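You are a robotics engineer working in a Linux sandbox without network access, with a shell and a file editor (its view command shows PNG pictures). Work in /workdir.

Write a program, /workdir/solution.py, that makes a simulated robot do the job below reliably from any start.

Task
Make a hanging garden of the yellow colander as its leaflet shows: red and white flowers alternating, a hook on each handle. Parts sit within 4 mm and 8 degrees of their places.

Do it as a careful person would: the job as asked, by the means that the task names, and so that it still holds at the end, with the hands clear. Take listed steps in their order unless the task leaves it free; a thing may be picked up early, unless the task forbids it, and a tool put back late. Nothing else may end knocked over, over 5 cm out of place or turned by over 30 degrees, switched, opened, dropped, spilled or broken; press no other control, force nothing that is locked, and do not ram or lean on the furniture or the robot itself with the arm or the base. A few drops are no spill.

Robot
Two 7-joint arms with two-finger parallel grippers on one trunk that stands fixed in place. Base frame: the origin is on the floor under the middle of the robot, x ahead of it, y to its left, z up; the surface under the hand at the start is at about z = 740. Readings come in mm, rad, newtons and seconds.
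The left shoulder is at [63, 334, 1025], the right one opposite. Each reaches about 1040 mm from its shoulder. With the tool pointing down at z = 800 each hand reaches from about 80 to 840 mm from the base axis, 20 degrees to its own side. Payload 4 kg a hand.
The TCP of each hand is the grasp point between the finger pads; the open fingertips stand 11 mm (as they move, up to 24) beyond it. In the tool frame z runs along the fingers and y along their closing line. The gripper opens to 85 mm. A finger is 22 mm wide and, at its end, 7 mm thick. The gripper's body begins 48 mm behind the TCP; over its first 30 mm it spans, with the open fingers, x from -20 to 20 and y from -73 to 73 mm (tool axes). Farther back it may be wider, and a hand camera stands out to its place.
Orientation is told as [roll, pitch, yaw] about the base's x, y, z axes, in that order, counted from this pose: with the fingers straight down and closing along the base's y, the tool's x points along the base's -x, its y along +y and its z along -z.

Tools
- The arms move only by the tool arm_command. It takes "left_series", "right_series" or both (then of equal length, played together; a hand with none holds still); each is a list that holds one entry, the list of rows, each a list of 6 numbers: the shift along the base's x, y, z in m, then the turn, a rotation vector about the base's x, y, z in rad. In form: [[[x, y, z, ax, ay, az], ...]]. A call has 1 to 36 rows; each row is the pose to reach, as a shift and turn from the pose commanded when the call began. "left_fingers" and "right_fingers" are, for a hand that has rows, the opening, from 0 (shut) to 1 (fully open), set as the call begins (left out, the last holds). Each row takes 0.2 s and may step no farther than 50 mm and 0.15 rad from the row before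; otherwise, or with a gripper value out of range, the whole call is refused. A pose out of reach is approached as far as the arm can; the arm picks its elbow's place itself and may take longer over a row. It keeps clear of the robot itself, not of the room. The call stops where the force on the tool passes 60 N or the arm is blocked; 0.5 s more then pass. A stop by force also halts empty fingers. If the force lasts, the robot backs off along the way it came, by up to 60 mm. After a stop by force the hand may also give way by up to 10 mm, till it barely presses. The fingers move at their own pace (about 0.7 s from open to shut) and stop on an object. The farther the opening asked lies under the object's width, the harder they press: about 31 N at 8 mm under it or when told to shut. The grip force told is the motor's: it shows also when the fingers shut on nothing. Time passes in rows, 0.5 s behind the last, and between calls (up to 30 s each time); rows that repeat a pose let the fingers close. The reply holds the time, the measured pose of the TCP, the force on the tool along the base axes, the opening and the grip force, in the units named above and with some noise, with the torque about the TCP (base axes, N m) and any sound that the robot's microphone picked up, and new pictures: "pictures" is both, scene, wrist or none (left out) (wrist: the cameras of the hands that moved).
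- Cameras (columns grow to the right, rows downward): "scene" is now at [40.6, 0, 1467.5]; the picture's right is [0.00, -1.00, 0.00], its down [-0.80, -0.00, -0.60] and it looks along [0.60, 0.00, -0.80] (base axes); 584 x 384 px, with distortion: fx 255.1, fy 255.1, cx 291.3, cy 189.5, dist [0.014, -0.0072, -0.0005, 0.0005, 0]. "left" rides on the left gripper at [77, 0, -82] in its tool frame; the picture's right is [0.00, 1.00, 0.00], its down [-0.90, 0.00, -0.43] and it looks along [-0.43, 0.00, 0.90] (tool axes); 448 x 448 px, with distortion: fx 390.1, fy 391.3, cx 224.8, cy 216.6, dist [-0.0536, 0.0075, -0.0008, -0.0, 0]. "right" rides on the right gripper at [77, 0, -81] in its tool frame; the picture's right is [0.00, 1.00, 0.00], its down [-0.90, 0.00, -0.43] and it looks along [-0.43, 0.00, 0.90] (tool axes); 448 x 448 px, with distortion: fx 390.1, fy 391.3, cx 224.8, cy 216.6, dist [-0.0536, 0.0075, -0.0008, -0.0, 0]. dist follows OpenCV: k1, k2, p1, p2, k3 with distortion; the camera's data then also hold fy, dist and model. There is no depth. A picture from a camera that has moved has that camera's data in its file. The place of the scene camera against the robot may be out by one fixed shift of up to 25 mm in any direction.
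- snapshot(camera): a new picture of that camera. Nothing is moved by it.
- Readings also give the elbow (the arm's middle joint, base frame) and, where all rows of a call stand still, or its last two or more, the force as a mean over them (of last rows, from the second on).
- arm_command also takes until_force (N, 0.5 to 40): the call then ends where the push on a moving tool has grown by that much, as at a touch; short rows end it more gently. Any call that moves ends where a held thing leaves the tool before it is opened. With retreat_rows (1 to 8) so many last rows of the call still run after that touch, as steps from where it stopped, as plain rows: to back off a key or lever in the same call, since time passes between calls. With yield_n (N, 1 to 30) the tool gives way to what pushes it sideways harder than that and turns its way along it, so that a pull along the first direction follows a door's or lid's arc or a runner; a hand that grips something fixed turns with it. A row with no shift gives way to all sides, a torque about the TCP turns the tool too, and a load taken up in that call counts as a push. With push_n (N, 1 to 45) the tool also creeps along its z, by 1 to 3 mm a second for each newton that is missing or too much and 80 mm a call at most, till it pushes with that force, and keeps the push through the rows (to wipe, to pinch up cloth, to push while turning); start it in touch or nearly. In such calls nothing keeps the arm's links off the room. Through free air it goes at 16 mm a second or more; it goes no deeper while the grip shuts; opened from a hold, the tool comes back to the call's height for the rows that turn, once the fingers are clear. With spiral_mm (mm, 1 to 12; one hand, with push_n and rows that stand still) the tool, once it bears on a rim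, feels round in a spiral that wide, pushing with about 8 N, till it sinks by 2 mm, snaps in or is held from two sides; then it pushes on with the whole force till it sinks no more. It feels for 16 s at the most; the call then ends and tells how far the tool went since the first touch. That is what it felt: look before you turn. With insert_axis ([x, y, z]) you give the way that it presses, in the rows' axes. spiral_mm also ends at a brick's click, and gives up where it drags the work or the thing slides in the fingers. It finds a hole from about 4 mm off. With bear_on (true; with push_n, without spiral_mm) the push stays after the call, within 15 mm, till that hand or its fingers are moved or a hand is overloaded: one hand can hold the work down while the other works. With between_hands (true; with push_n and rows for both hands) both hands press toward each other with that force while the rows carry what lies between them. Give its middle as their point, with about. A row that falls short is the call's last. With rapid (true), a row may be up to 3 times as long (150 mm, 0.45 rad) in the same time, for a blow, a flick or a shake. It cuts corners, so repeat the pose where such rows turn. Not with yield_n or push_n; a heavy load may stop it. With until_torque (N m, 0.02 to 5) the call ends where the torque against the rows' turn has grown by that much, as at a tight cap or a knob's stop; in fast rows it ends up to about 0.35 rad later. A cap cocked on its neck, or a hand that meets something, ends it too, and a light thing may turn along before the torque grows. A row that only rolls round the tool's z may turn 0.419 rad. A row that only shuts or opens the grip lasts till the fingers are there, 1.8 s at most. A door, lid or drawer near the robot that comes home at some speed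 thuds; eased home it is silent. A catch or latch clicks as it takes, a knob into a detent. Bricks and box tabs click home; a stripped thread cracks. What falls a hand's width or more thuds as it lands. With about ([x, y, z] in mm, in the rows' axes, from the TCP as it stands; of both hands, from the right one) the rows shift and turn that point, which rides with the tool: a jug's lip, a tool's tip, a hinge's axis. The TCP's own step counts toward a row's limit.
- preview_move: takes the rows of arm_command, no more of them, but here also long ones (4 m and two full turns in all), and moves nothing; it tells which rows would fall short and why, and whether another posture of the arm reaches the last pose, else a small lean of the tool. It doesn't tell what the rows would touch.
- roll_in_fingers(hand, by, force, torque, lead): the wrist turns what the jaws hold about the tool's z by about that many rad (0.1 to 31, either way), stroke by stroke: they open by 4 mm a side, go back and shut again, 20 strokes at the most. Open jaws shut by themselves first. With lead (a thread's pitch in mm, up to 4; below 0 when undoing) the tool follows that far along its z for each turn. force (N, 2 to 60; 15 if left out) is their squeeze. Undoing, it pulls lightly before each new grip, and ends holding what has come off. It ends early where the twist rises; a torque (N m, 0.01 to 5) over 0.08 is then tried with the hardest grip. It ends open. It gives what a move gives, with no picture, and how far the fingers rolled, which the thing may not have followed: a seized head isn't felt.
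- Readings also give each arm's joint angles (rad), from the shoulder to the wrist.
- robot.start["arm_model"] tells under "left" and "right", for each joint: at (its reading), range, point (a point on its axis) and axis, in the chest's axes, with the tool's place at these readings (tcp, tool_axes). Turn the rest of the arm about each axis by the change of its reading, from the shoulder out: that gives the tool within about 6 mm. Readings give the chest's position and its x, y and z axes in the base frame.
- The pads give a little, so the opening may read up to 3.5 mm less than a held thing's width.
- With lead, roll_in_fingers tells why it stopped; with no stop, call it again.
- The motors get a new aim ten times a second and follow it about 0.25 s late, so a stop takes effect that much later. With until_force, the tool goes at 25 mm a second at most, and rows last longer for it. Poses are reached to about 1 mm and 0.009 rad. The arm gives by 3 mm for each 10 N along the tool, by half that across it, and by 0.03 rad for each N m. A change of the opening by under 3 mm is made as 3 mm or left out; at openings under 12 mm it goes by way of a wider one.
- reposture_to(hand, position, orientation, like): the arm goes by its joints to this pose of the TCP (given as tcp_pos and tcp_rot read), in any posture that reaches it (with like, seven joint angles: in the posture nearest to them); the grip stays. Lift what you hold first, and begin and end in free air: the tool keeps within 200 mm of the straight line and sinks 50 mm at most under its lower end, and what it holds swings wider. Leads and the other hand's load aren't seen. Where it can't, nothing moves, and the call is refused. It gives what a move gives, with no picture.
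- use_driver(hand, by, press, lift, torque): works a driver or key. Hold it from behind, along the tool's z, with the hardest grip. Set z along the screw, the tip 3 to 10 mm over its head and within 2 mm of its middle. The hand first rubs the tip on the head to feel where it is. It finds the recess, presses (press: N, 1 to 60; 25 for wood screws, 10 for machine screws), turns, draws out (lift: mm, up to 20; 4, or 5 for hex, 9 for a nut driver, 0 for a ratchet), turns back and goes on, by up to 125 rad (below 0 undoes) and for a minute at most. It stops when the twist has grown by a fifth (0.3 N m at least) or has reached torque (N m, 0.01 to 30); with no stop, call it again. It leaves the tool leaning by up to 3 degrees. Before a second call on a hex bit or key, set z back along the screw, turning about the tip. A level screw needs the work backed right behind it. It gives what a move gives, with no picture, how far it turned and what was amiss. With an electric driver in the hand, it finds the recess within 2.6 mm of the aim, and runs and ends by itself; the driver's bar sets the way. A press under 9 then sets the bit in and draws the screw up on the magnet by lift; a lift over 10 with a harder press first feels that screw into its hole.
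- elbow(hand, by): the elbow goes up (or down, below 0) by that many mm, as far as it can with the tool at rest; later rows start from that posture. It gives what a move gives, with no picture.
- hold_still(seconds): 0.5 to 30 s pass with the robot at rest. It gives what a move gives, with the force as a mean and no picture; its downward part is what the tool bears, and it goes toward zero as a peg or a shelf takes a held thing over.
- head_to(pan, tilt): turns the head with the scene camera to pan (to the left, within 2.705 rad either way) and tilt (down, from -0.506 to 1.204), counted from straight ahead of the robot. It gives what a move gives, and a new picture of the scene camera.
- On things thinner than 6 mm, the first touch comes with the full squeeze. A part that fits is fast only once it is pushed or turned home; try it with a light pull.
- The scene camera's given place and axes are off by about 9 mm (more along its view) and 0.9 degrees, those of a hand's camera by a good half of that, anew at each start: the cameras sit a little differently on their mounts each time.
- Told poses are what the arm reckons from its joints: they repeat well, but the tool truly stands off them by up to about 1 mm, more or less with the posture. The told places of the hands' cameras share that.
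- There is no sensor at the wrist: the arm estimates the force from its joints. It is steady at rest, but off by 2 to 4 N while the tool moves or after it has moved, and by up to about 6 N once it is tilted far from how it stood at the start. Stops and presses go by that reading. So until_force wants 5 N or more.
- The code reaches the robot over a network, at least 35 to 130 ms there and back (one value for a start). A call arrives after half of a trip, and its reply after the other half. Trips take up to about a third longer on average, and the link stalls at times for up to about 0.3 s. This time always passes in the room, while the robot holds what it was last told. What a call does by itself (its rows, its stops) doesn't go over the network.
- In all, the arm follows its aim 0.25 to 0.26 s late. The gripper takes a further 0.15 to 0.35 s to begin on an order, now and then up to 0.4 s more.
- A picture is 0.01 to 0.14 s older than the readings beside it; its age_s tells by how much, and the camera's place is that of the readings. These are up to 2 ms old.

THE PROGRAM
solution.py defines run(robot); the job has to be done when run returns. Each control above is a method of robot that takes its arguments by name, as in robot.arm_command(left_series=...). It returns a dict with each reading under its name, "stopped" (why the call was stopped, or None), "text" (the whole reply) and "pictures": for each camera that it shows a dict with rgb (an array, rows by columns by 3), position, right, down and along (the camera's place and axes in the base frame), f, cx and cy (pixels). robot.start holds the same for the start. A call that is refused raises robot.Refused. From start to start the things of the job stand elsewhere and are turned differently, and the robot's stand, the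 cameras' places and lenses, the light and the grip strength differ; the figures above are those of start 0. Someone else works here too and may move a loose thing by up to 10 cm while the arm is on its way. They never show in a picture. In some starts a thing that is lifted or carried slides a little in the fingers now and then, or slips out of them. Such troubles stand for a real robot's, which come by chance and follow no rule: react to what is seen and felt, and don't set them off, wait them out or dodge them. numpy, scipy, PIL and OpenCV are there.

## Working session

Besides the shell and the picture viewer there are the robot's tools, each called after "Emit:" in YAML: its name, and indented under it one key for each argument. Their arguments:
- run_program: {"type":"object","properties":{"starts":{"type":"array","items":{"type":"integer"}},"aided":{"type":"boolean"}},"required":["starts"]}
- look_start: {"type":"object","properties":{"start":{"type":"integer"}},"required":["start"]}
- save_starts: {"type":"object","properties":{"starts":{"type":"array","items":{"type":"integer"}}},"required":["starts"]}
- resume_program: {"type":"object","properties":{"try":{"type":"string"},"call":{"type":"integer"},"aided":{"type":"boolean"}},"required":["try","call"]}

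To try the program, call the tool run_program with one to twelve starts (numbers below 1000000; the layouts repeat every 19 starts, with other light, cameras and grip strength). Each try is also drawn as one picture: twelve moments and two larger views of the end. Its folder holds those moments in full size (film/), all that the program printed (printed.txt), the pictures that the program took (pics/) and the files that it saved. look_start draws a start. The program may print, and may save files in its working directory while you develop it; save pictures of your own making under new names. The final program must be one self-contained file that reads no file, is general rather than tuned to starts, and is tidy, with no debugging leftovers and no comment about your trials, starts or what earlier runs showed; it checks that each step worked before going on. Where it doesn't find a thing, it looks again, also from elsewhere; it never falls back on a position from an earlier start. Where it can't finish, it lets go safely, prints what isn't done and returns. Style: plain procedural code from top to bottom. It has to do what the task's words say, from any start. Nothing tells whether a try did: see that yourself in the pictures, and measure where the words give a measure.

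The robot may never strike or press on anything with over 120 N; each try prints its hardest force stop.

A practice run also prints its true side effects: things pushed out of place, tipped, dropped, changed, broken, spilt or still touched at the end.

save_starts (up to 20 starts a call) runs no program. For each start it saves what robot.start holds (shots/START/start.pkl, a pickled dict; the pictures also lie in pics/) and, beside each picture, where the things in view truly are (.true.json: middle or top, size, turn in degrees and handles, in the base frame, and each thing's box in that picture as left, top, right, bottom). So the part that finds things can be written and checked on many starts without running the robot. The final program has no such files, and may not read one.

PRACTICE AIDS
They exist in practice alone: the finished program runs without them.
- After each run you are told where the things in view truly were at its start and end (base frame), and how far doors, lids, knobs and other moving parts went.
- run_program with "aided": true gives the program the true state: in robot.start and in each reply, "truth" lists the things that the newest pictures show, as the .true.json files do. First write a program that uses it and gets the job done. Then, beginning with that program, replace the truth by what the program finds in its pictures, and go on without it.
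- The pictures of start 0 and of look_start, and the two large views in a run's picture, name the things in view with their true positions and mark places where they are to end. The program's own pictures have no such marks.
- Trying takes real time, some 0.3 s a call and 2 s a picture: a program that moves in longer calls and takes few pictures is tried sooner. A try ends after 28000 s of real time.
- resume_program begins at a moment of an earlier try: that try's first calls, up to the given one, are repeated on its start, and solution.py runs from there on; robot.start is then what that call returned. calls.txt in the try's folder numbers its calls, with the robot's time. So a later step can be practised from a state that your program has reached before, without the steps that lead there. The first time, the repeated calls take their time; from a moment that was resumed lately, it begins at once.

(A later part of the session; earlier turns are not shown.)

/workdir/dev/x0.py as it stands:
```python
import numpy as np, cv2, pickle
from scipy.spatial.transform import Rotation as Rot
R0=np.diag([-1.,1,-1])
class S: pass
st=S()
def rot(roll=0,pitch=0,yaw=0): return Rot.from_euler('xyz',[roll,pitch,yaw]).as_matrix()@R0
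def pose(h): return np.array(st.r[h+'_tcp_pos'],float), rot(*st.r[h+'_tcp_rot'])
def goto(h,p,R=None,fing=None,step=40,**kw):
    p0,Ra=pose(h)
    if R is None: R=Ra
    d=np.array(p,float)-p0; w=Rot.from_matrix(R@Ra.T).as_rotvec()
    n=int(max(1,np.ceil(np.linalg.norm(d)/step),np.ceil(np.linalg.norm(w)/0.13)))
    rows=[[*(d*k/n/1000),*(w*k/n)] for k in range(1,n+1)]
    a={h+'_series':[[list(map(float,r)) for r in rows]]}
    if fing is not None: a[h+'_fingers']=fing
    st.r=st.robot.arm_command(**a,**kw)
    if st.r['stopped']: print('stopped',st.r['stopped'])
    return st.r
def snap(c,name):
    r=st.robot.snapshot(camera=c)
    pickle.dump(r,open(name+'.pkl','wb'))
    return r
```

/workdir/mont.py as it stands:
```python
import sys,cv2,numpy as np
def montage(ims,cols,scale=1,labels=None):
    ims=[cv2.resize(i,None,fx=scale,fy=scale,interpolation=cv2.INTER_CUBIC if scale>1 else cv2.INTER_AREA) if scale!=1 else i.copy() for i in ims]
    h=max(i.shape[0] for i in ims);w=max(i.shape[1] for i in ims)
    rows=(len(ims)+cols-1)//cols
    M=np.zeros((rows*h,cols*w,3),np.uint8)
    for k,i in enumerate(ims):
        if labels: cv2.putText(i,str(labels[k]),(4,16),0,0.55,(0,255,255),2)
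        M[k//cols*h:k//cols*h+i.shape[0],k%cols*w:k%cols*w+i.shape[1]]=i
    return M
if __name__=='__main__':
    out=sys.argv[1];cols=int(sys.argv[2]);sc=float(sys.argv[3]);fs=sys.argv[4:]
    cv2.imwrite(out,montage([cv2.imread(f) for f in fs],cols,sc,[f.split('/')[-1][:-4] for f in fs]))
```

View /workdir/v/a.png

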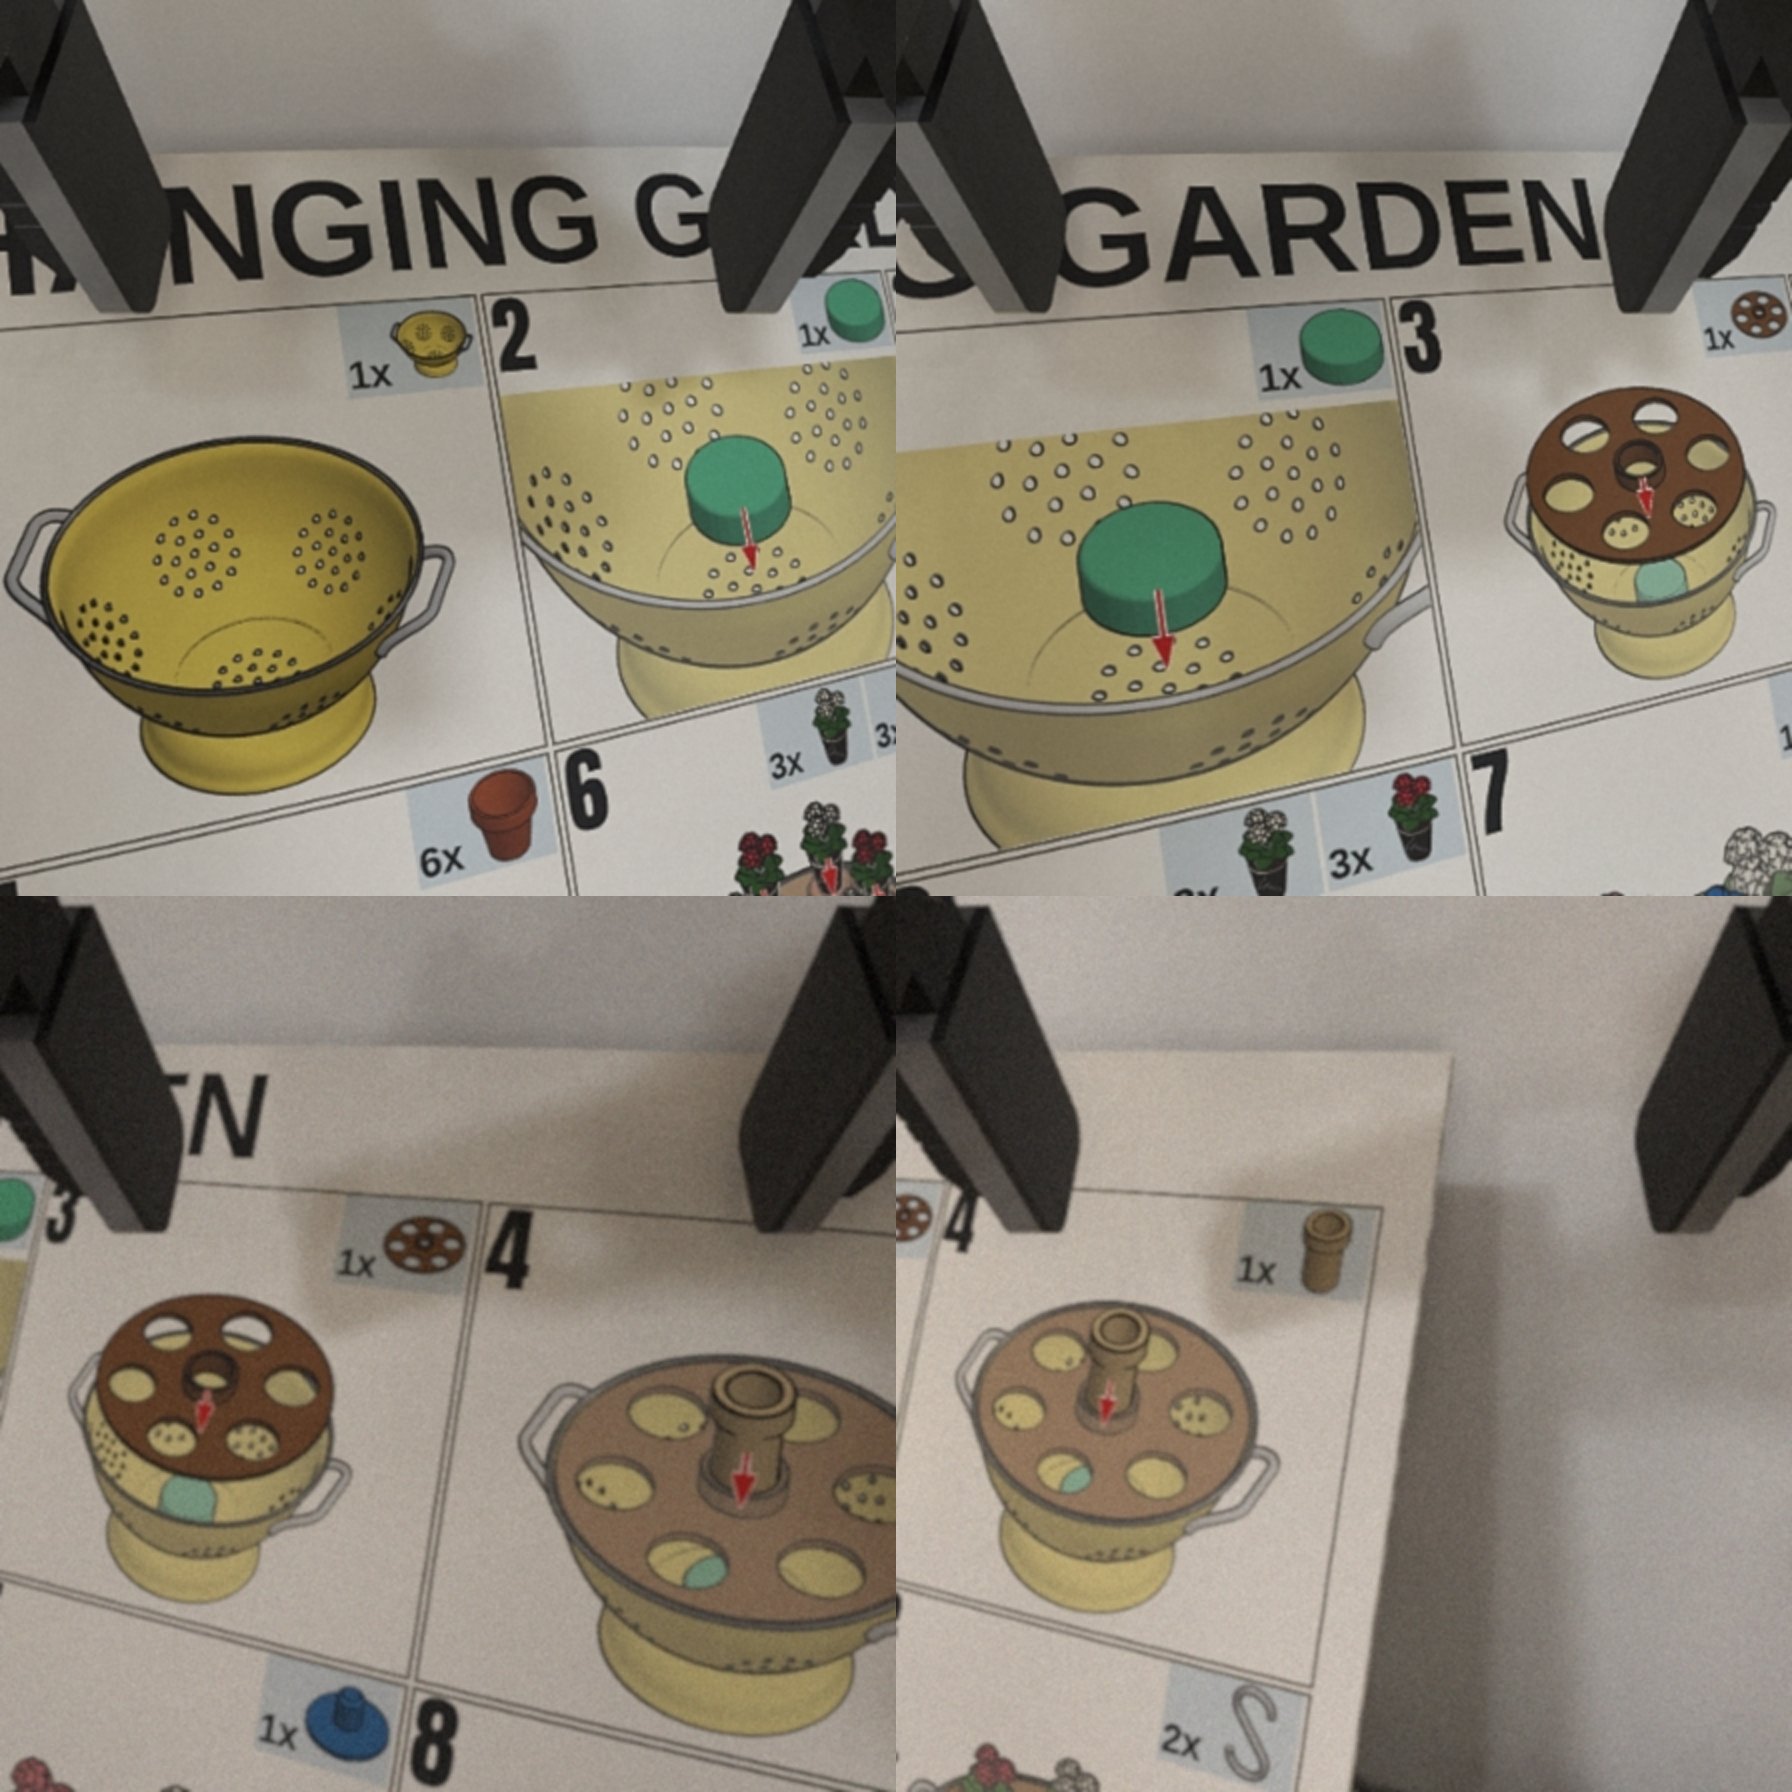

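View /workdir/v/b.png

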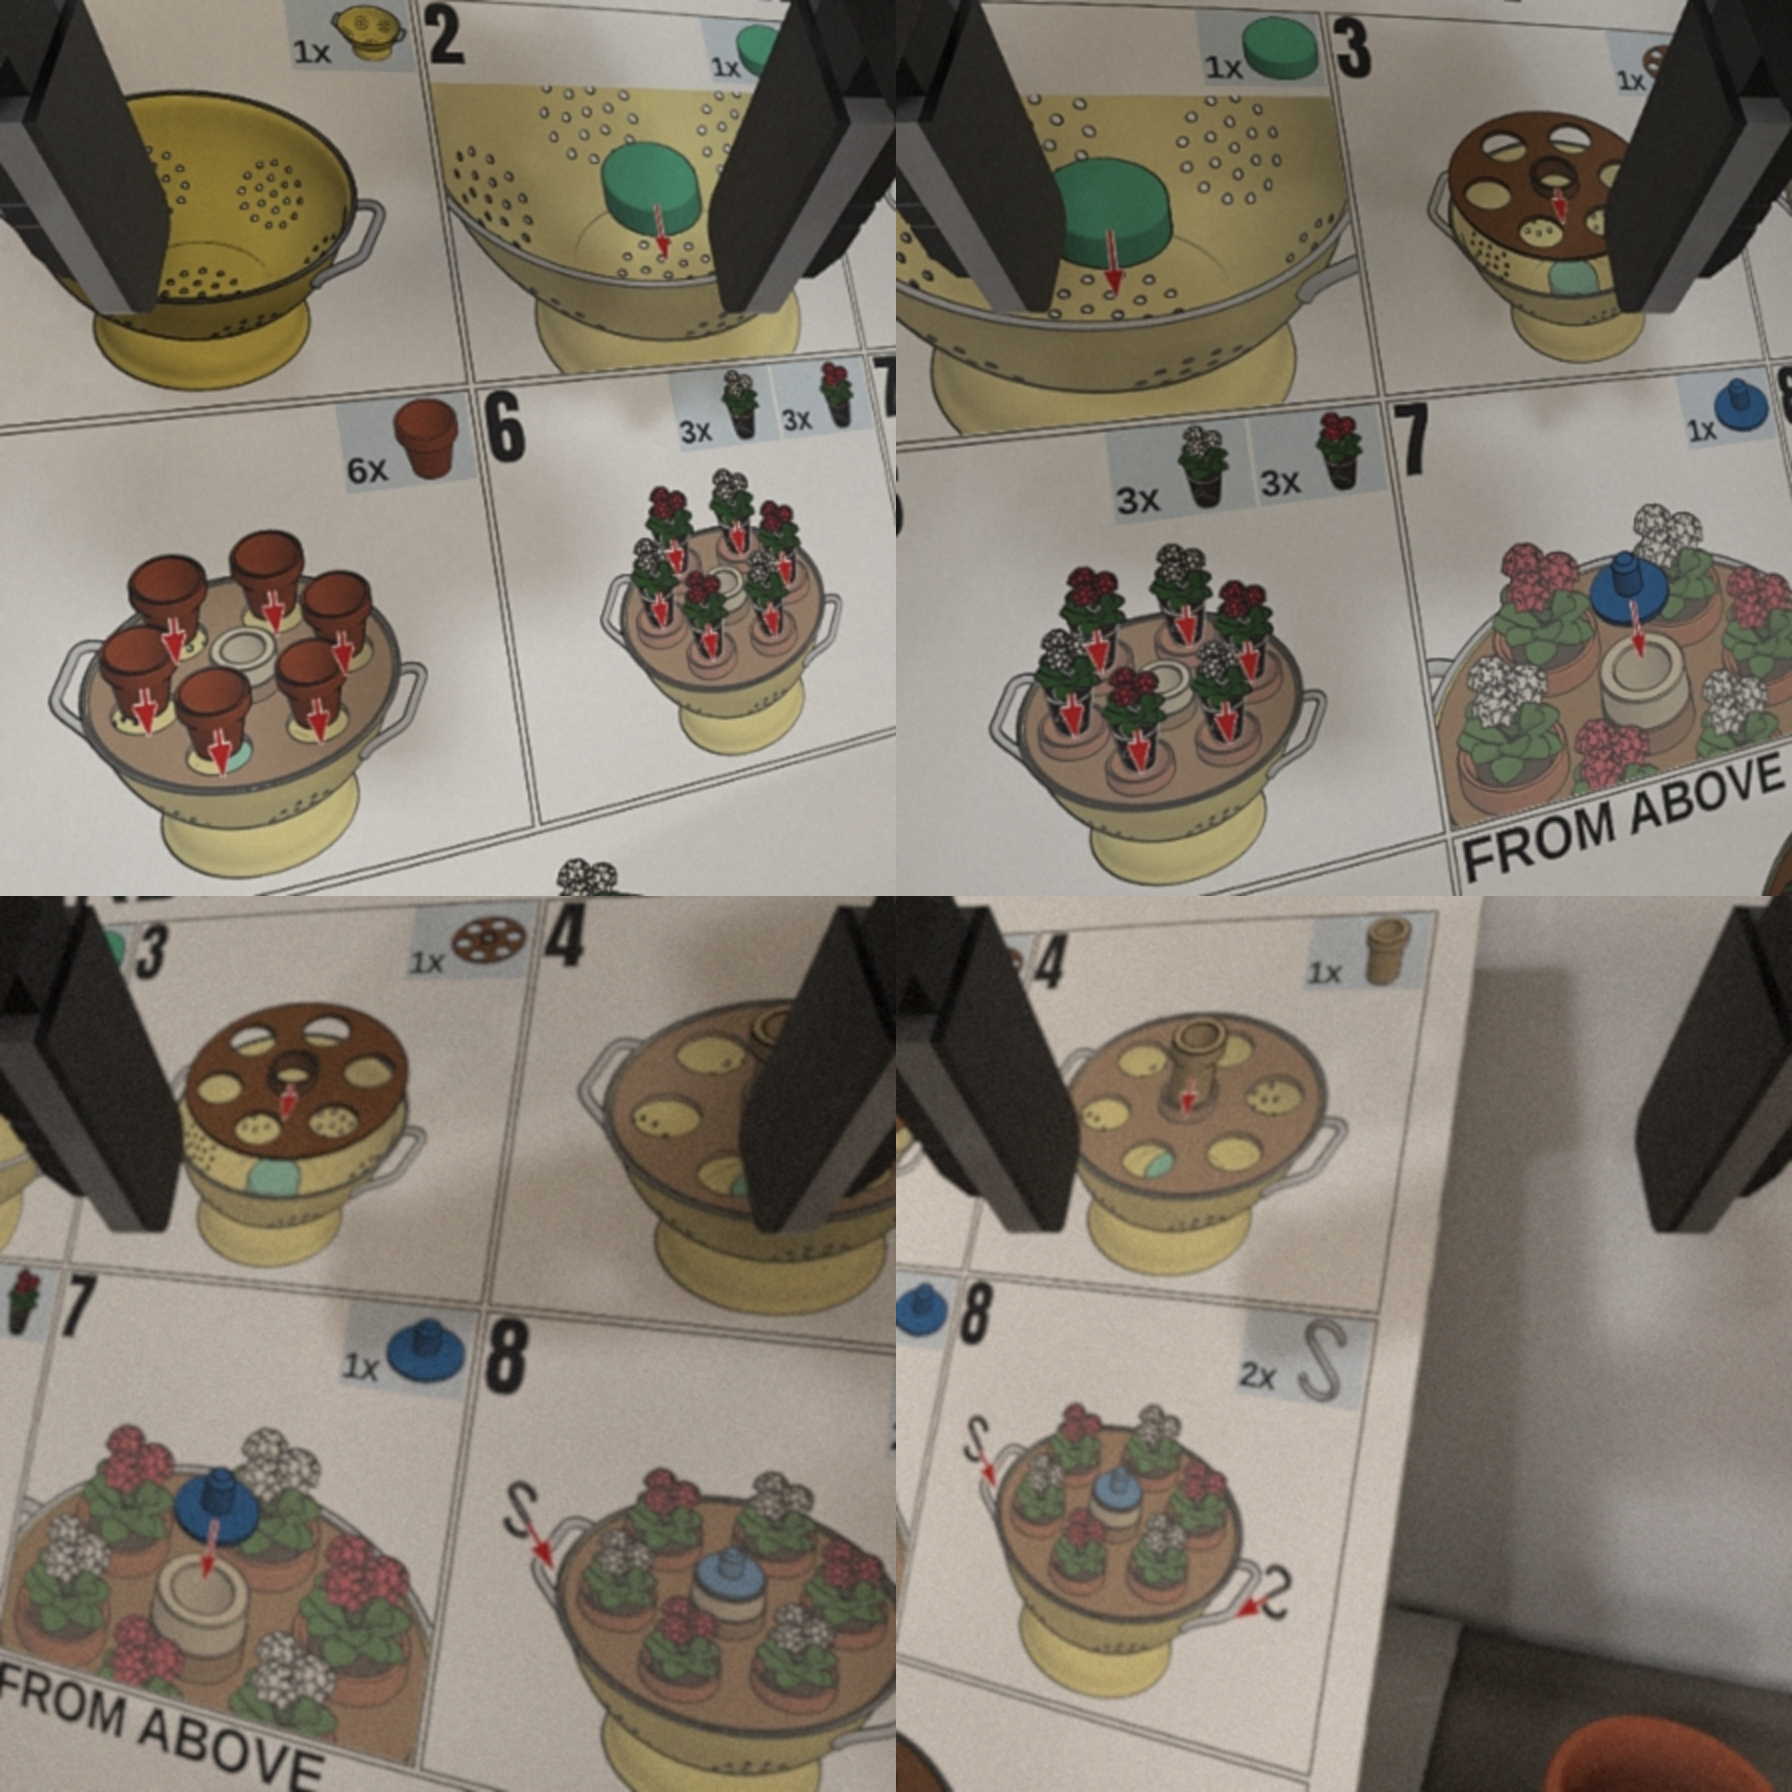

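View /workdir/v/c.png

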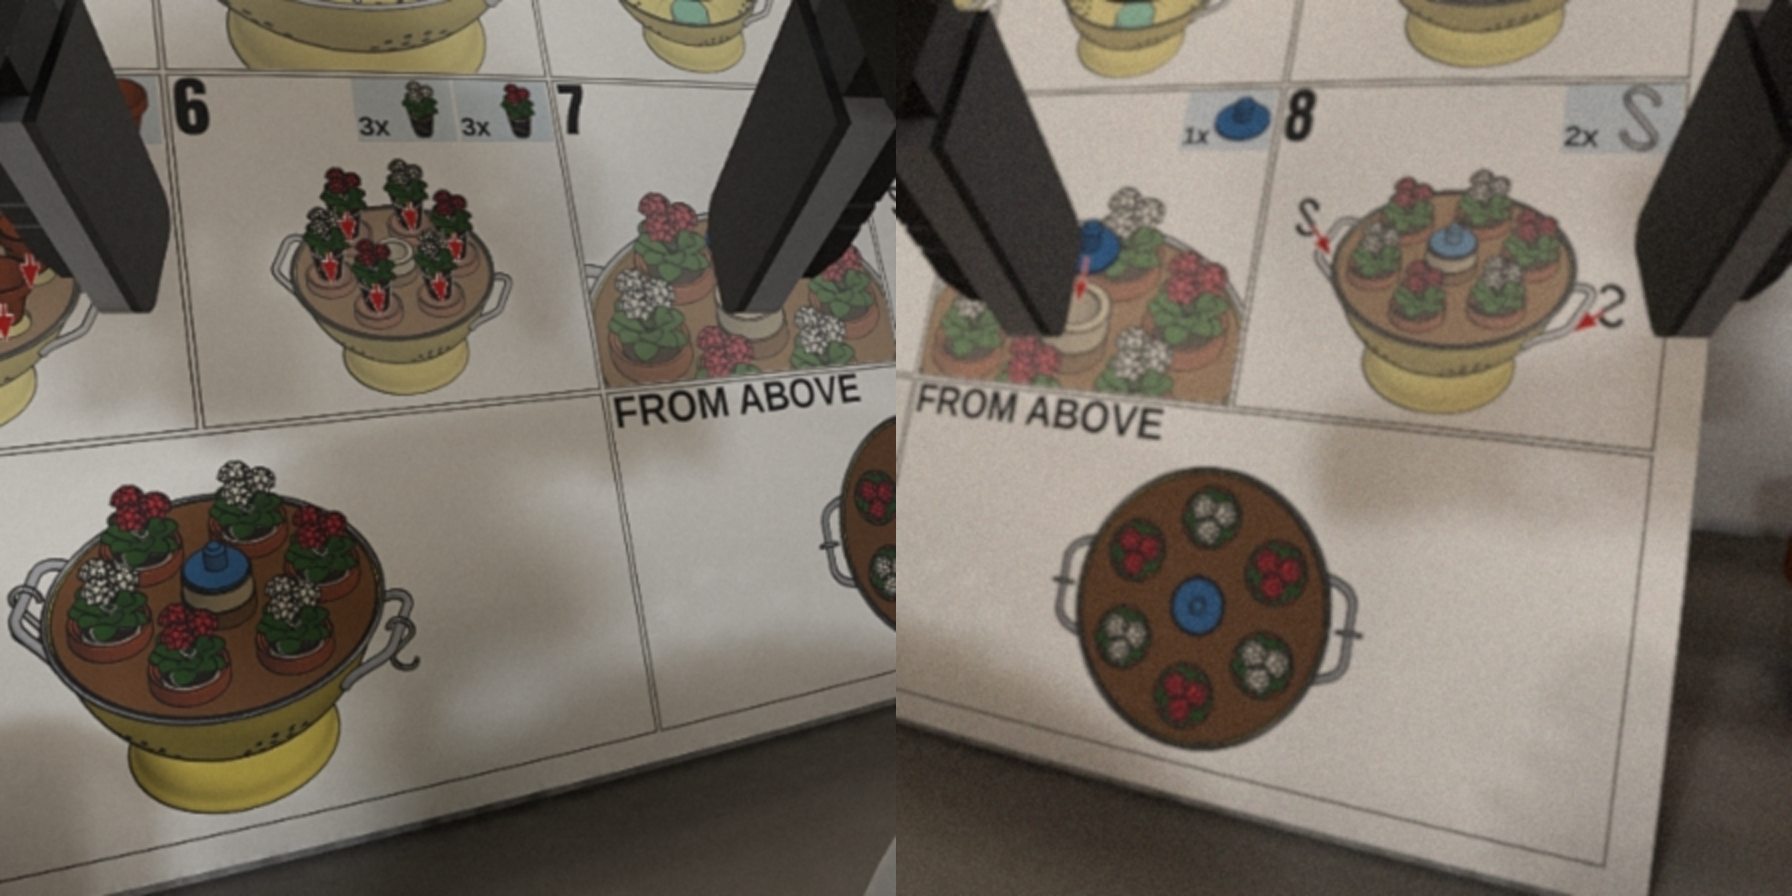

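View /workdir/runs/004_start3/film.png

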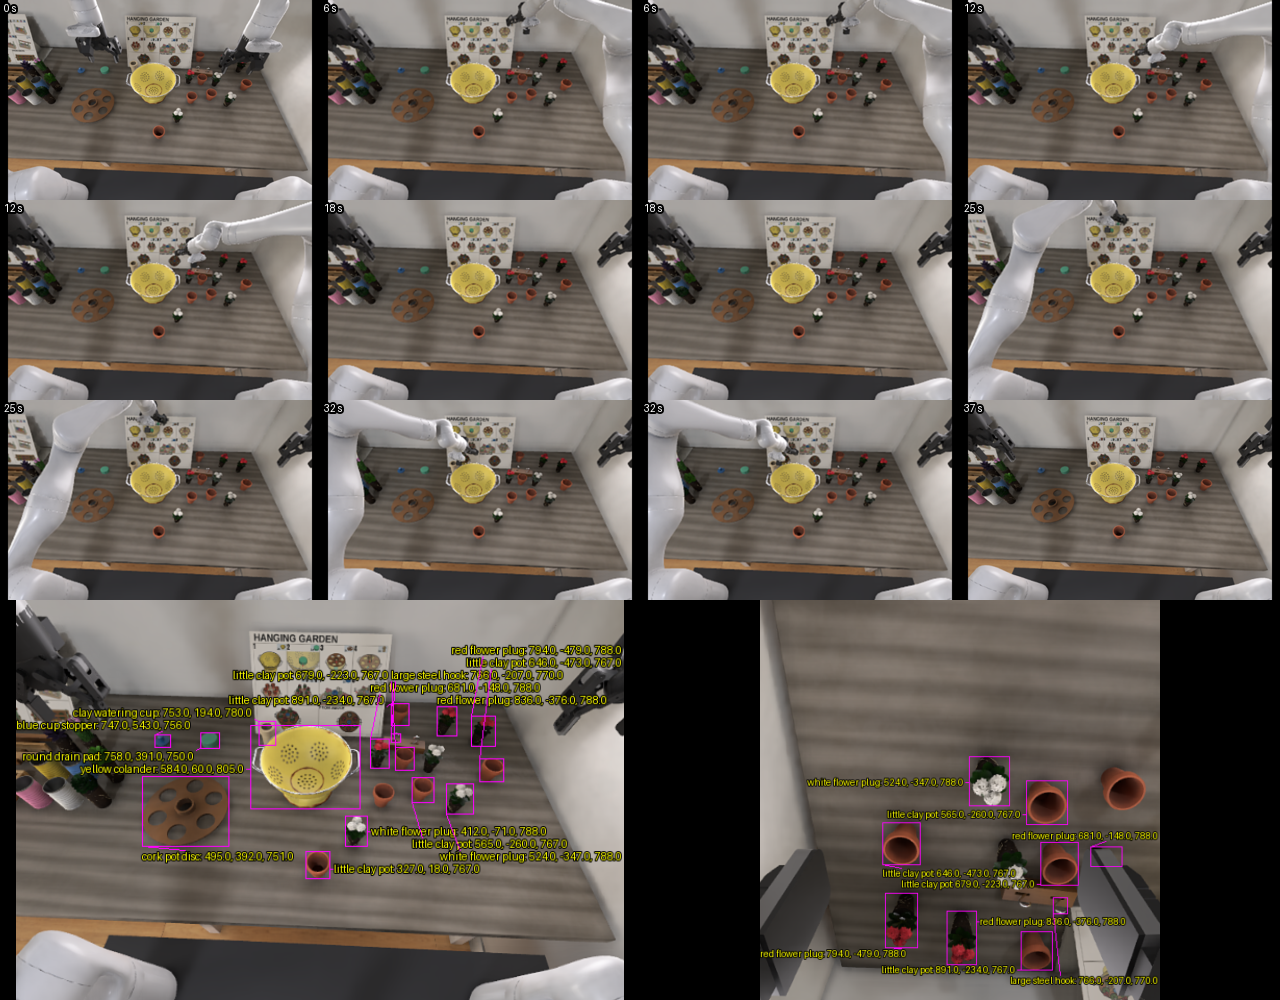

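```bash
cd /workdir; cat runs/004_start3/calls.txt | tr '\n' ';'; python3 -c "
from mont import *
import pickle
ims=[list(pickle.load(open(f'runs/004_start3/l{i}.pkl','rb'))['pictures'].values())[0]['rgb'][::-1,::-1,::-1].copy() for i in range(10)]
a=ims[9][260:360,160:240];b=ims[9][260:360,0:80];c=ims[3][280:380,30:110];d=ims[2][310:410,160:240]
cv2.imwrite('v/a.png',montage([b,a,c,d],4,5))
"
```

```text
1 2.0 s arm_command;2 3.9 s arm_command;3 6.1 s arm_command;4 6.2 s snapshot;5 7.6 s arm_command;6 7.7 s snapshot;7 9.3 s arm_command;8 9.5 s snapshot;9 10.8 s arm_command;10 10.9 s snapshot;11 12.3 s arm_command;12 12.4 s snapshot;13 14.8 s arm_command;14 18.3 s arm_command;15 20.9 s arm_command;16 23.1 s arm_command;17 23.2 s snapshot;18 25.2 s arm_command;19 25.3 s snapshot;20 27.5 s arm_command;21 27.6 s snapshot;22 29.7 s arm_command;23 29.8 s snapshot;24 31.8 s arm_command;25 32.0 s snapshot;26 34.2 s arm_command;27 36.6 s arm_command;
```

View /workdir/v/a.png

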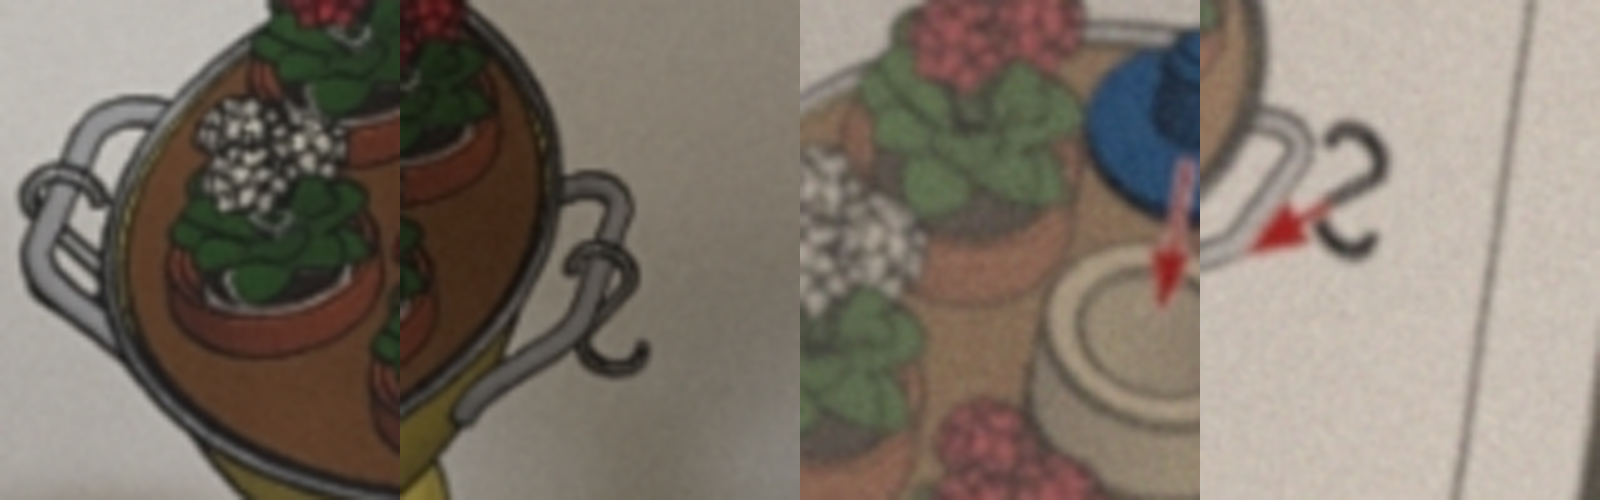

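```bash
cd /workdir/dev && cat > rec.py <<'E'


# ---- development recorder
import pickle as _pk, traceback as _tb
class _Rec:
    def __init__(s,robot):
        s._r=robot; s.start=robot.start; s.Refused=robot.Refused; s.log=[('start',{},robot.start)]
    def __getattr__(s,n):
        f=getattr(s._r,n)
        def g(**k):
            r=f(**k); s.log.append((n,k,r)); return r
        return g
_run=run
def run(robot):
    global REC
    REC=_Rec(robot)
    try: _run(REC)
    except Exception: print(_tb.format_exc())
    finally: _pk.dump(REC.log,open('log.pkl','wb'))
E
cat > x1.py <<'E'
def view(h,target,R,d,fing=None):
    al=R@np.array([-0.43,0,0.9]); cam=np.array(target)-al*d
    p=cam-R@np.array([77,0,-81])
    r=goto(h,p,R,fing=fing,pictures='wrist')
    rep(h,p)
def rep(h,p):
    r=st.r
    print(h,np.round(p),np.round(np.array(r[h+'_tcp_pos'])-p,1),'elb',r[h+'_elbow'],r[h+'_joint angles'])
def go(h,p,R,**k):
    goto(h,p,R,**k); rep(h,np.array(p))
E
cat x0.py x1.py - rec.py > ../solution.py <<'E'
def run(robot):
    st.robot=robot; st.r=robot.start
    go('left',[400,400,1100],rot())
    C=[560,19,780]
    go('right',[450,-100,1050],rot())
    for yaw,pitch,d in [(0,0.2,260),(-0.8,0.3,260),(-1.6,0.3,260),(-2.4,0.4,260),(-3.14,0.4,260),(-3.14,0.1,260),(-3.14,0.45,190),(-1.6,0.1,300)]:
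        view('right',C,rot(0,pitch,yaw),d)
    go('right',[450,-200,1050],rot(0,0,-1.6))
    view('right',[356,-322,790],rot(0,0.4,-1.6),220)
    view('right',[356,-322,790],rot(0,0,-1.6),170)
    go('right',[356,-250,1000],rot(0,-0.4,-1.6))
    view('right',[356,-322,790],rot(0,-0.6,-1.6),190)
    go('right',[400,-200,1000],rot(0,0,-1.6))
    view('right',[402,-178,780],rot(0,0.4,-1.6),150)
    view('right',[402,-178,780],rot(0,-0.1,-1.6),150)
    go('right',[500,-300,1000],rot(0,0,-1.6))
    go('right',[650,-300,1000],rot(0,0,-2.8))
    view('right',[756,-309,780],rot(0,0.5,-2.83),180)
    view('right',[756,-309,780],rot(0,0.2,-2.83),160)
    go('right',[650,-300,1000],rot(0,0,-1.6))
    go('right',[650,-300,1000],rot(0,0,0.3))
    view('right',[756,-309,780],rot(0,-0.2,0.3),180)
    view('right',[756,-309,780],rot(0,-0.45,0.3),200)
    go('right',[600,-300,1050],rot())
    go('right',[400,-300,1100],rot())
    for yaw,pitch,d in [(0,0.2,300),(1.6,0.3,300),(3.14,0.4,300),(1.6,-0.3,200),(0.8,0,160)]:
        view('left',[450,331,750],rot(0,pitch,yaw),d)
    go('left',[600,331,1000],rot())
    view('left',[749,377,750],rot(0,-0.1,0),160)
    view('left',[830,306,760],rot(0,-0.6,0),170)
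    view('left',[900,300,790],rot(0,-0.75,0),190)
    go('left',[650,331,1000],rot(0,0,1.6))
    go('left',[700,331,1000],rot(0,0.5,3.14))
    view('left',[830,306,760],rot(0,0.6,3.14),170)
    view('left',[900,300,790],rot(0,0.8,3.14),170)
    go('left',[700,331,1000],rot(0,0.5,3.14))
    go('left',[560,200,1050],rot(0,0,2.4))
    for yaw,pitch,d in [(3.14,0.4,260),(2.4,0.4,260),(1.6,0.3,260),(0.8,0.3,260),(0,0.2,260)]:
        view('left',C,rot(0,pitch,yaw),d)
    view('left',[560,155,860],rot(0,0,0),140)
    view('left',[560,155,860],rot(0,-0.6,0),150)
    go('left',[400,300,1100],rot())
    st.r=robot.snapshot(camera='scene')
E
```

```text
(no output)
```

Emit:
run_program:
  starts: [0]
  aided: true

```text
start 0: the program ran to its end; ended at 104 s after 52 calls; force stops 0; side effects: none; picture: runs/005_start0/film.png
truly, at the start (base frame, mm): yellow colander middle [560.0, 19.0, 805.0], turned -88.0 degrees; blue cup stopper middle [830.0, 306.0, 756.0], turned 171.0 degrees; cork pot disc middle [450.0, 331.0, 751.0], turned 163.0 degrees; clay watering cup middle [900.0, 300.0, 780.0], turned 84.0 degrees; round drain pad middle [749.0, 377.0, 750.0], turned -85.0 degrees; white flower plug middle [687.0, -425.0, 788.0], turned -122.0 degrees; red flower plug middle [356.0, -322.0, 788.0], turned -10.0 degrees; little clay pot middle [471.0, -536.0, 767.0], turned -153.0 degrees; white flower plug middle [493.0, -325.0, 788.0], turned -171.0 degrees; little clay pot middle [586.0, -457.0, 767.0], turned 167.0 degrees; red flower plug middle [524.0, -229.0, 788.0], turned -61.0 degrees; little clay pot middle [601.0, -273.0, 767.0], turned -90.0 degrees; large steel hook middle [748.0, -278.0, 770.0], turned -72.0 degrees; little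 clay pot middle [628.0, -188.0, 767.0], turned 120.0 degrees; red flower plug middle [747.0, -12.0, 788.0], turned 85.0 degrees; little clay pot middle [574.0, -369.0, 767.0], turned 85.0 degrees
truly, at the end (base frame, mm): yellow colander middle [560.0, 19.0, 805.0], turned -88.0 degrees; blue cup stopper middle [830.0, 306.0, 756.0], turned 171.0 degrees; cork pot disc middle [450.0, 331.0, 751.0], turned 163.0 degrees; clay watering cup middle [900.0, 300.0, 780.0], turned 84.0 degrees; round drain pad middle [749.0, 377.0, 750.0], turned -85.0 degrees; white flower plug middle [687.0, -425.0, 788.0], turned -122.0 degrees; red flower plug middle [356.0, -322.0, 788.0], turned -10.0 degrees; little clay pot middle [471.0, -536.0, 767.0], turned -153.0 degrees; white flower plug middle [493.0, -325.0, 788.0], turned -171.0 degrees; little clay pot middle [586.0, -457.0, 767.0], turned 167.0 degrees; red flower plug middle [524.0, -229.0, 788.0], turned -61.0 degrees; little clay pot middle [601.0, -273.0, 767.0], turned -90.0 degrees; large steel hook middle [748.0, -278.0, 770.0], turned -72.0 degrees; little clay pot middle [628.0, -188.0, 767.0], turned 120.0 degrees; red flower plug middle [747.0, -12.0, 788.0], turned 85.0 degrees; little clay pot middle [574.0, -369.0, 767.0], turned 85.0 degrees
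1380.0] [-0.976, 0.578, -1.082, 1.815, 0.239, 1.021, 1.382]
left [424. 331. 944.] [ 0.4 -1.1 -0. ] elb [76.1, 351.9, 1444.9] [-0.688, 0.072, -0.712, 2.276, 0.133, 0.412, -0.119]
left [451. 293. 842.] [-0.1  1.  -0.2] elb [311.1, 372.0, 1360.0] [-0.141, 0.66, -0.668, 1.909, 0.801, 1.021, 0.548]
left [456. 337. 813.] [-0.6 -1.   0.4] elb [290.0, 513.7, 1326.2] [-0.648, 0.787, -0.956, 1.983, 0.874, 0.845, 1.543]
left [ 600  331 1000] [0.2 1.3 0.1] elb [331.0, 495.1, 1300.9] [-0.517, 0.869, -1.225, 1.171, 0.805, 1.583, 2.606]
left [751. 377. 814.] [ 0.5 -1.4 -0.6] elb [428.9, 482.1, 1159.9] [-0.368, 1.257, -1.052, 0.834, 1.025, 1.34, 2.794]
left [793. 306. 822.] [-0.4  0.8  0.2] elb [399.0, 472.2, 1230.0] [-0.377, 1.072, -0.84, 1.407, 1.466, 0.635, 2.079]
left [835. 300. 853.] [-0.3 -0.5 -0.1] elb [401.0, 456.0, 1237.1] [-0.333, 1.054, -0.777, 1.377, 1.639, 0.534, 1.909]
left [ 650  331 1000] [0.3 0.3 0.7] elb [355.0, 443.1, 1303.2] [-0.34, 0.86, -0.904, 0.932, 0.637, 1.58, 1.204]
left [ 700  331 1000] [0.4 0.9 0.5] elb [267.0, 407.9, 1381.9] [-0.332, 0.562, -0.536, 1.454, 0.468, 0.724, -0.347]
left [786. 306. 817.] [ 0.2 -0.4 -1.2] elb [388.9, 364.0, 1285.2] [-0.086, 0.906, -0.22, 1.44, 0.684, 0.264, -0.611]
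left [846. 300. 837.] [-0.6 -0.6 -0.6] elb [399.1, 306.0, 1272.9] [0.087, 0.939, 0.065, 1.408, 0.677, -0.003, -0.749]
left [ 700  331 1000] [-0.4  0.4  0.6] elb [265.8, 409.9, 1382.9] [-0.342, 0.562, -0.557, 1.466, 0.503, 0.719, -0.374]
left [ 560  200 1050] [0.8 0.  0.2] elb [300.3, 373.8, 1368.2] [-0.15, 0.628, -0.805, 1.143, 0.435, 1.538, 0.178]
left [532.  19. 934.] [0.2 0.3 0. ] elb [229.3, 208.9, 1391.1] [0.646, 0.518, -0.11, 1.63, 0.473, 0.749, -1.047]
left [540.  38. 934.] [-0.7 -0.7  0.7] elb [267.9, 313.1, 1389.9] [0.113, 0.529, -0.56, 1.717, 0.358, 0.585, -0.068]
left [560.  31. 936.] [0.5 0.1 0.1] elb [361.1, 351.1, 1318.0] [-0.042, 0.812, -0.871, 1.321, 0.398, 1.068, 0.78]
left [568.  28. 936.] [-1.1 -0.6 -0.8] elb [417.9, 324.8, 1246.0] [0.037, 1.03, -1.03, 0.953, 0.525, 1.496, 1.557]
left [556.  19. 937.] [1.4 0.9 0.3] elb [423.9, 266.0, 1226.0] [0.197, 1.084, -1.08, 0.799, 0.733, 1.724, 2.239]
left [577. 155. 905.] [-1.3  0.3 -0.2] elb [390.1, 403.1, 1275.9] [-0.19, 0.944, -1.115, 1.337, 0.845, 1.356, 2.222]
left [540. 155. 912.] [ 0.6 -0.5 -0.8] elb [269.1, 353.9, 1389.0] [-0.08, 0.536, -0.826, 2.068, 1.468, 0.691, 1.361]
left [ 400  300 1100] [ 0.1 -0.2  0.8] elb [159.1, 505.2, 1395.1] [-0.991, 0.511, -1.691, 1.593, 0.517, 1.602, 2.445]
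```

```bash
cd /workdir; head -28 runs/005_start0/printed.txt; cat > lg.py <<'E'
import pickle,glob,numpy as np,cv2
from mont import montage
def load(n):
    d=glob.glob(f'/workdir/runs/{n:03d}_*')[0] if isinstance(n,int) else n
    return pickle.load(open(d+'/log.pkl','rb'))
def pics(log):
    return [(i,c,p,r) for i,(n,k,r) in enumerate(log) for c,p in r.get('pictures',{}).items()]
def bgr(p): return p['rgb'][:,:,::-1].copy()
E
python3 -c "
from lg import *
L=load(5);P=pics(L)[3:]
print([(i,c) for i,c,p,r in P])
cv2.imwrite('v/a.png',montage([bgr(p) for i,c,p,r in P[:17]],5,0.85,[i for i,c,p,r in P[:17]]))
cv2.imwrite('v/b.png',montage([bgr(p) for i,c,p,r in P[17:-1]],5,0.85,[i for i,c,p,r in P[17:-1]]))
print(P[13][3]['truth']); print(P[13][3].keys())
"
```

```text
left [ 400  400 1100] [0.1 0.6 0.1] elb [127.9, 555.2, 1373.9] [-1.223, 0.607, -1.749, 1.569, 0.595, 1.67, 2.648]
right [ 450 -100 1050] [-0.4  0.3 -0.4] elb [279.0, -361.1, 1382.9] [-0.099, 0.565, -1.098, 1.386, 0.499, 1.489, 2.171]
right [556.  19. 937.] [0.7 0.  0.5] elb [411.8, -219.0, 1227.0] [0.328, 1.08, -0.904, 0.672, 0.616, 1.73, 2.288]
right [568.  10. 936.] [-1.   0.1 -0.2] elb [412.1, -280.1, 1250.0] [0.162, 1.018, -0.876, 0.859, 0.419, 1.501, 1.576]
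right [560.   7. 936.] [ 0.7 -1.2  0.1] elb [355.0, -309.9, 1324.2] [0.091, 0.789, -0.723, 1.274, 0.283, 1.042, 0.824]
right [540.   0. 934.] [ 0.2  0.1 -0.3] elb [264.9, -270.0, 1386.9] [0.312, 0.539, -0.379, 1.642, 0.236, 0.607, -0.033]
right [532.  19. 934.] [0.2 0.3 0.7] elb [215.9, -166.9, 1380.0] [0.831, 0.565, 0.084, 1.538, 0.328, 0.777, -0.969]
right [579.  19. 936.] [-1.   0.9 -0.9] elb [309.1, -169.0, 1323.1] [0.593, 0.782, -0.058, 1.049, 0.106, 1.23, -0.66]
right [525.  19. 863.] [ 0.5 -1.   1.2] elb [229.0, -141.0, 1360.0] [0.862, 0.646, 0.086, 1.689, 0.529, 0.552, -1.223]
right [561.  52. 973.] [-0.6  0.1 -0.9] elb [361.0, -222.9, 1299.0] [0.363, 0.869, -0.66, 0.899, 0.421, 1.419, 0.684]
right [ 450 -200 1050] [1.5 0.2 0. ] elb [195.1, -370.0, 1420.8] [-0.239, 0.353, -0.782, 1.525, 0.248, 1.37, 0.979]
right [ 355. -351.  905.] [-0.9  0.6 -0.2] elb [126.8, -480.1, 1412.1] [-1.107, 0.412, -0.84, 2.133, -0.115, 0.829, 1.922]
right [ 356. -326.  862.] [-0.3 -1.1  0.2] elb [179.9, -386.9, 1424.1] [-0.4, 0.33, -0.504, 2.234, 0.271, 0.641, 1.236]
right [ 356 -250 1000] [-0.2  0.8  0.2] elb [160.1, -324.1, 1434.0] [0.127, 0.248, -0.564, 1.857, 0.435, 1.37, 0.695]
right [ 358. -267.  862.] [ 0.2 -1.  -0.8] elb [285.0, -255.1, 1372.0] [0.346, 0.606, -0.442, 2.025, 0.714, 1.176, 0.272]
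right [ 400 -200 1000] [0.2 0.7 1.5] elb [153.0, -351.8, 1435.0] [-0.164, 0.239, -0.651, 1.791, 0.161, 1.161, 1.011]
right [ 401. -211.  825.] [-0.5 -0.1 -0.9] elb [270.9, -465.0, 1363.0] [-0.541, 0.646, -0.738, 2.175, 0.035, 0.419, 1.431]
right [ 402. -185.  835.] [ 0.7 -0.7  0.2] elb [258.1, -278.9, 1392.8] [0.278, 0.511, -0.257, 2.004, 0.316, 0.719, 0.785]
right [ 500 -300 1000] [-0.5  0.6  0. ] elb [209.0, -359.1, 1417.0] [-0.152, 0.374, -0.316, 1.569, 0.129, 1.215, 1.358]
right [ 650 -300 1000] [ 0.8  0.3 -1.3] elb [339.0, -324.1, 1340.0] [0.04, 0.726, -0.017, 0.944, 0.01, 1.473, 0.286]
right [ 719. -321.  851.] [-0.1  0.5  2. ] elb [342.2, -389.1, 1332.2] [-0.187, 0.756, -0.192, 1.557, -0.14, 0.37, 0.504]
right [ 736. -315.  840.] [-0.4 -1.2 -0.5] elb [395.0, -342.9, 1280.1] [-0.024, 0.922, -0.024, 1.101, -0.059, 0.932, 0.354]
right [ 650 -300 1000] [-0.5  0.7 -0.3] elb [341.9, -355.1, 1335.9] [-0.07, 0.742, -0.288, 0.942, 0.199, 1.482, 1.384]
right [ 650 -300 1000] [0.5 0.4 0.5] elb [361.0, -420.8, 1304.0] [-0.271, 0.857, -0.864, 0.92, 0.611, 1.58, 3.063]
right [ 740. -314.  859.] [ 0.  -0.5  0.1] elb [401.9, -450.9, 1239.1] [-0.319, 1.047, -0.81, 1.031, 0.721, 1.117, 3.054]
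right [ 707. -324.  865.] [ 0.1  1.1 -0.5] elb [339.0, -513.9, 1280.9] [-0.56, 0.929, -0.927, 1.525, 0.988, 0.668, 2.766]
right [ 600 -300 1050] [-0.4 -1.1  0.1] elb [317.0, -435.9, 1340.6] [-0.363, 0.733, -0.97, 1.04, 0.588, 1.621, 2.712]
right [ 400 -300 1100] [-0.6 -0.4 -1.1] elb [106.1, -411.0, 1435.0] [-0.951, 0.237, -1.279, 1.593, 0.227, 1.48, 2.801]
[(3, 'right'), (4, 'right'), (5, 'right'), (6, 'right'), (7, 'right'), (8, 'right'), (9, 'right'), (10, 'right'), (12, 'right'), (13, 'right'), (15, 'right'), (17, 'right'), (18, 'right'), (21, 'right'), (22, 'right'), (25, 'right'), (26, 'right'), (29, 'left'), (30, 'left'), (31, 'left'), (32, 'left'), (33, 'left'), (35, 'left'), (36, 'left'), (37, 'left'), (40, 'left'), (41, 'left'), (44, 'left'), (45, 'left'), (46, 'left'), (47, 'left'), (48, 'left'), (49, 'left'), (50, 'left'), (52, 'scene')]
[{'name': 'yellow colander', 'centre': [560.0, 19.0, 805.0], 'size': [286.0, 243.0, 131.0], 'yaw': -88.0, 'tilt': 0, 'foot_top_z': [740.0, 871.0]}, {'name': 'blue cup stopper', 'centre': [830.0, 306.0, 756.0], 'size': [46.0, 46.0, 33.0], 'yaw': 171.0, 'tilt': 0, 'foot_top_z': [740.0, 773.0]}, {'name': 'cork pot disc', 'centre': [450.0, 331.0, 751.0], 'size': [229.0, 229.0, 22.0], 'yaw': 163.0, 'tilt': 0, 'foot_top_z': [740.0, 762.0]}, {'name': 'clay watering cup', 'centre': [900.0, 300.0, 780.0], 'size': [50.0, 48.0, 80.0], 'yaw': 84.0, 'tilt': 0, 'foot_top_z': [740.0, 820.0]}, {'name': 'round drain pad', 'centre': [749.0, 377.0, 750.0], 'size': [54.0, 54.0, 20.0], 'yaw': -85.0, 'tilt': 0, 'foot_top_z': [740.0, 760.0]}, {'name': 'white flower plug', 'centre': [687.0, -425.0, 788.0], 'size': [48.0, 48.0, 96.0], 'yaw': -122.0, 'tilt': 0, 'foot_top_z': [740.0, 836.0]}, {'name': 'red flower plug', 'centre': [356.0, -322.0, 788.0],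 'size': [48.0, 48.0, 96.0], 'yaw': -10.0, 'tilt': 0, 'foot_top_z': [740.0, 836.0]}, {'name': 'little clay pot', 'centre': [471.0, -536.0, 767.0], 'size': [56.0, 53.0, 54.0], 'yaw': -153.0, 'tilt': 0, 'foot_top_z': [740.0, 794.0]}, {'name': 'white flower plug', 'centre': [493.0, -325.0, 788.0], 'size': [48.0, 48.0, 96.0], 'yaw': -171.0, 'tilt': 0, 'foot_top_z': [740.0, 836.0]}, {'name': 'little clay pot', 'centre': [586.0, -457.0, 767.0], 'size': [56.0, 53.0, 54.0], 'yaw': 167.0, 'tilt': 0, 'foot_top_z': [740.0, 794.0]}, {'name': 'red flower plug', 'centre': [524.0, -229.0, 788.0], 'size': [48.0, 48.0, 96.0], 'yaw': -61.0, 'tilt': 0, 'foot_top_z': [740.0, 836.0]}, {'name': 'little clay pot', 'centre': [601.0, -273.0, 767.0], 'size': [56.0, 53.0, 54.0], 'yaw': -90.0, 'tilt': 0, 'foot_top_z': [740.0, 794.0]}, {'name': 'large steel hook', 'centre': [748.0, -278.0, 770.0], 'size': [24.0, 4.0, 54.0], 'yaw': -72.0, 'tilt': 3, 'foot_top_z': [743.0, 797.0]}, {'name': 'little clay pot', 'centre': [628.0, -188.0, 767.0], 'size': [56.0, 53.0, 54.0], 'yaw': 120.0, 'tilt': 0, 'foot_top_z': [740.0, 794.0]}, {'name': 'red flower plug', 'centre': [747.0, -12.0, 788.0], 'size': [48.0, 48.0, 96.0], 'yaw': 85.0, 'tilt': 0, 'foot_top_z': [740.0, 836.0]}, {'name': 'little clay pot', 'centre': [574.0, -369.0, 767.0], 'size': [56.0, 53.0, 54.0], 'yaw': 85.0, 'tilt': 0, 'foot_top_z': [740.0, 794.0]}]
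dict_keys(['stopped', 'text', 'time_s', 'left_tcp_pos', 'left_tcp_rot', 'left_contact_force', 'left_moment', 'left_opening', 'left_gripper_force', 'left_joint angles', 'left_elbow', 'right_tcp_pos', 'right_tcp_rot', 'right_contact_force', 'right_moment', 'right_opening', 'right_gripper_force', 'right_joint angles', 'right_elbow', "right joints allow a turn about the tool's z of", 'chest position', 'chest axes', 'head pan, tilt', 'truth', 'pictures'])
```

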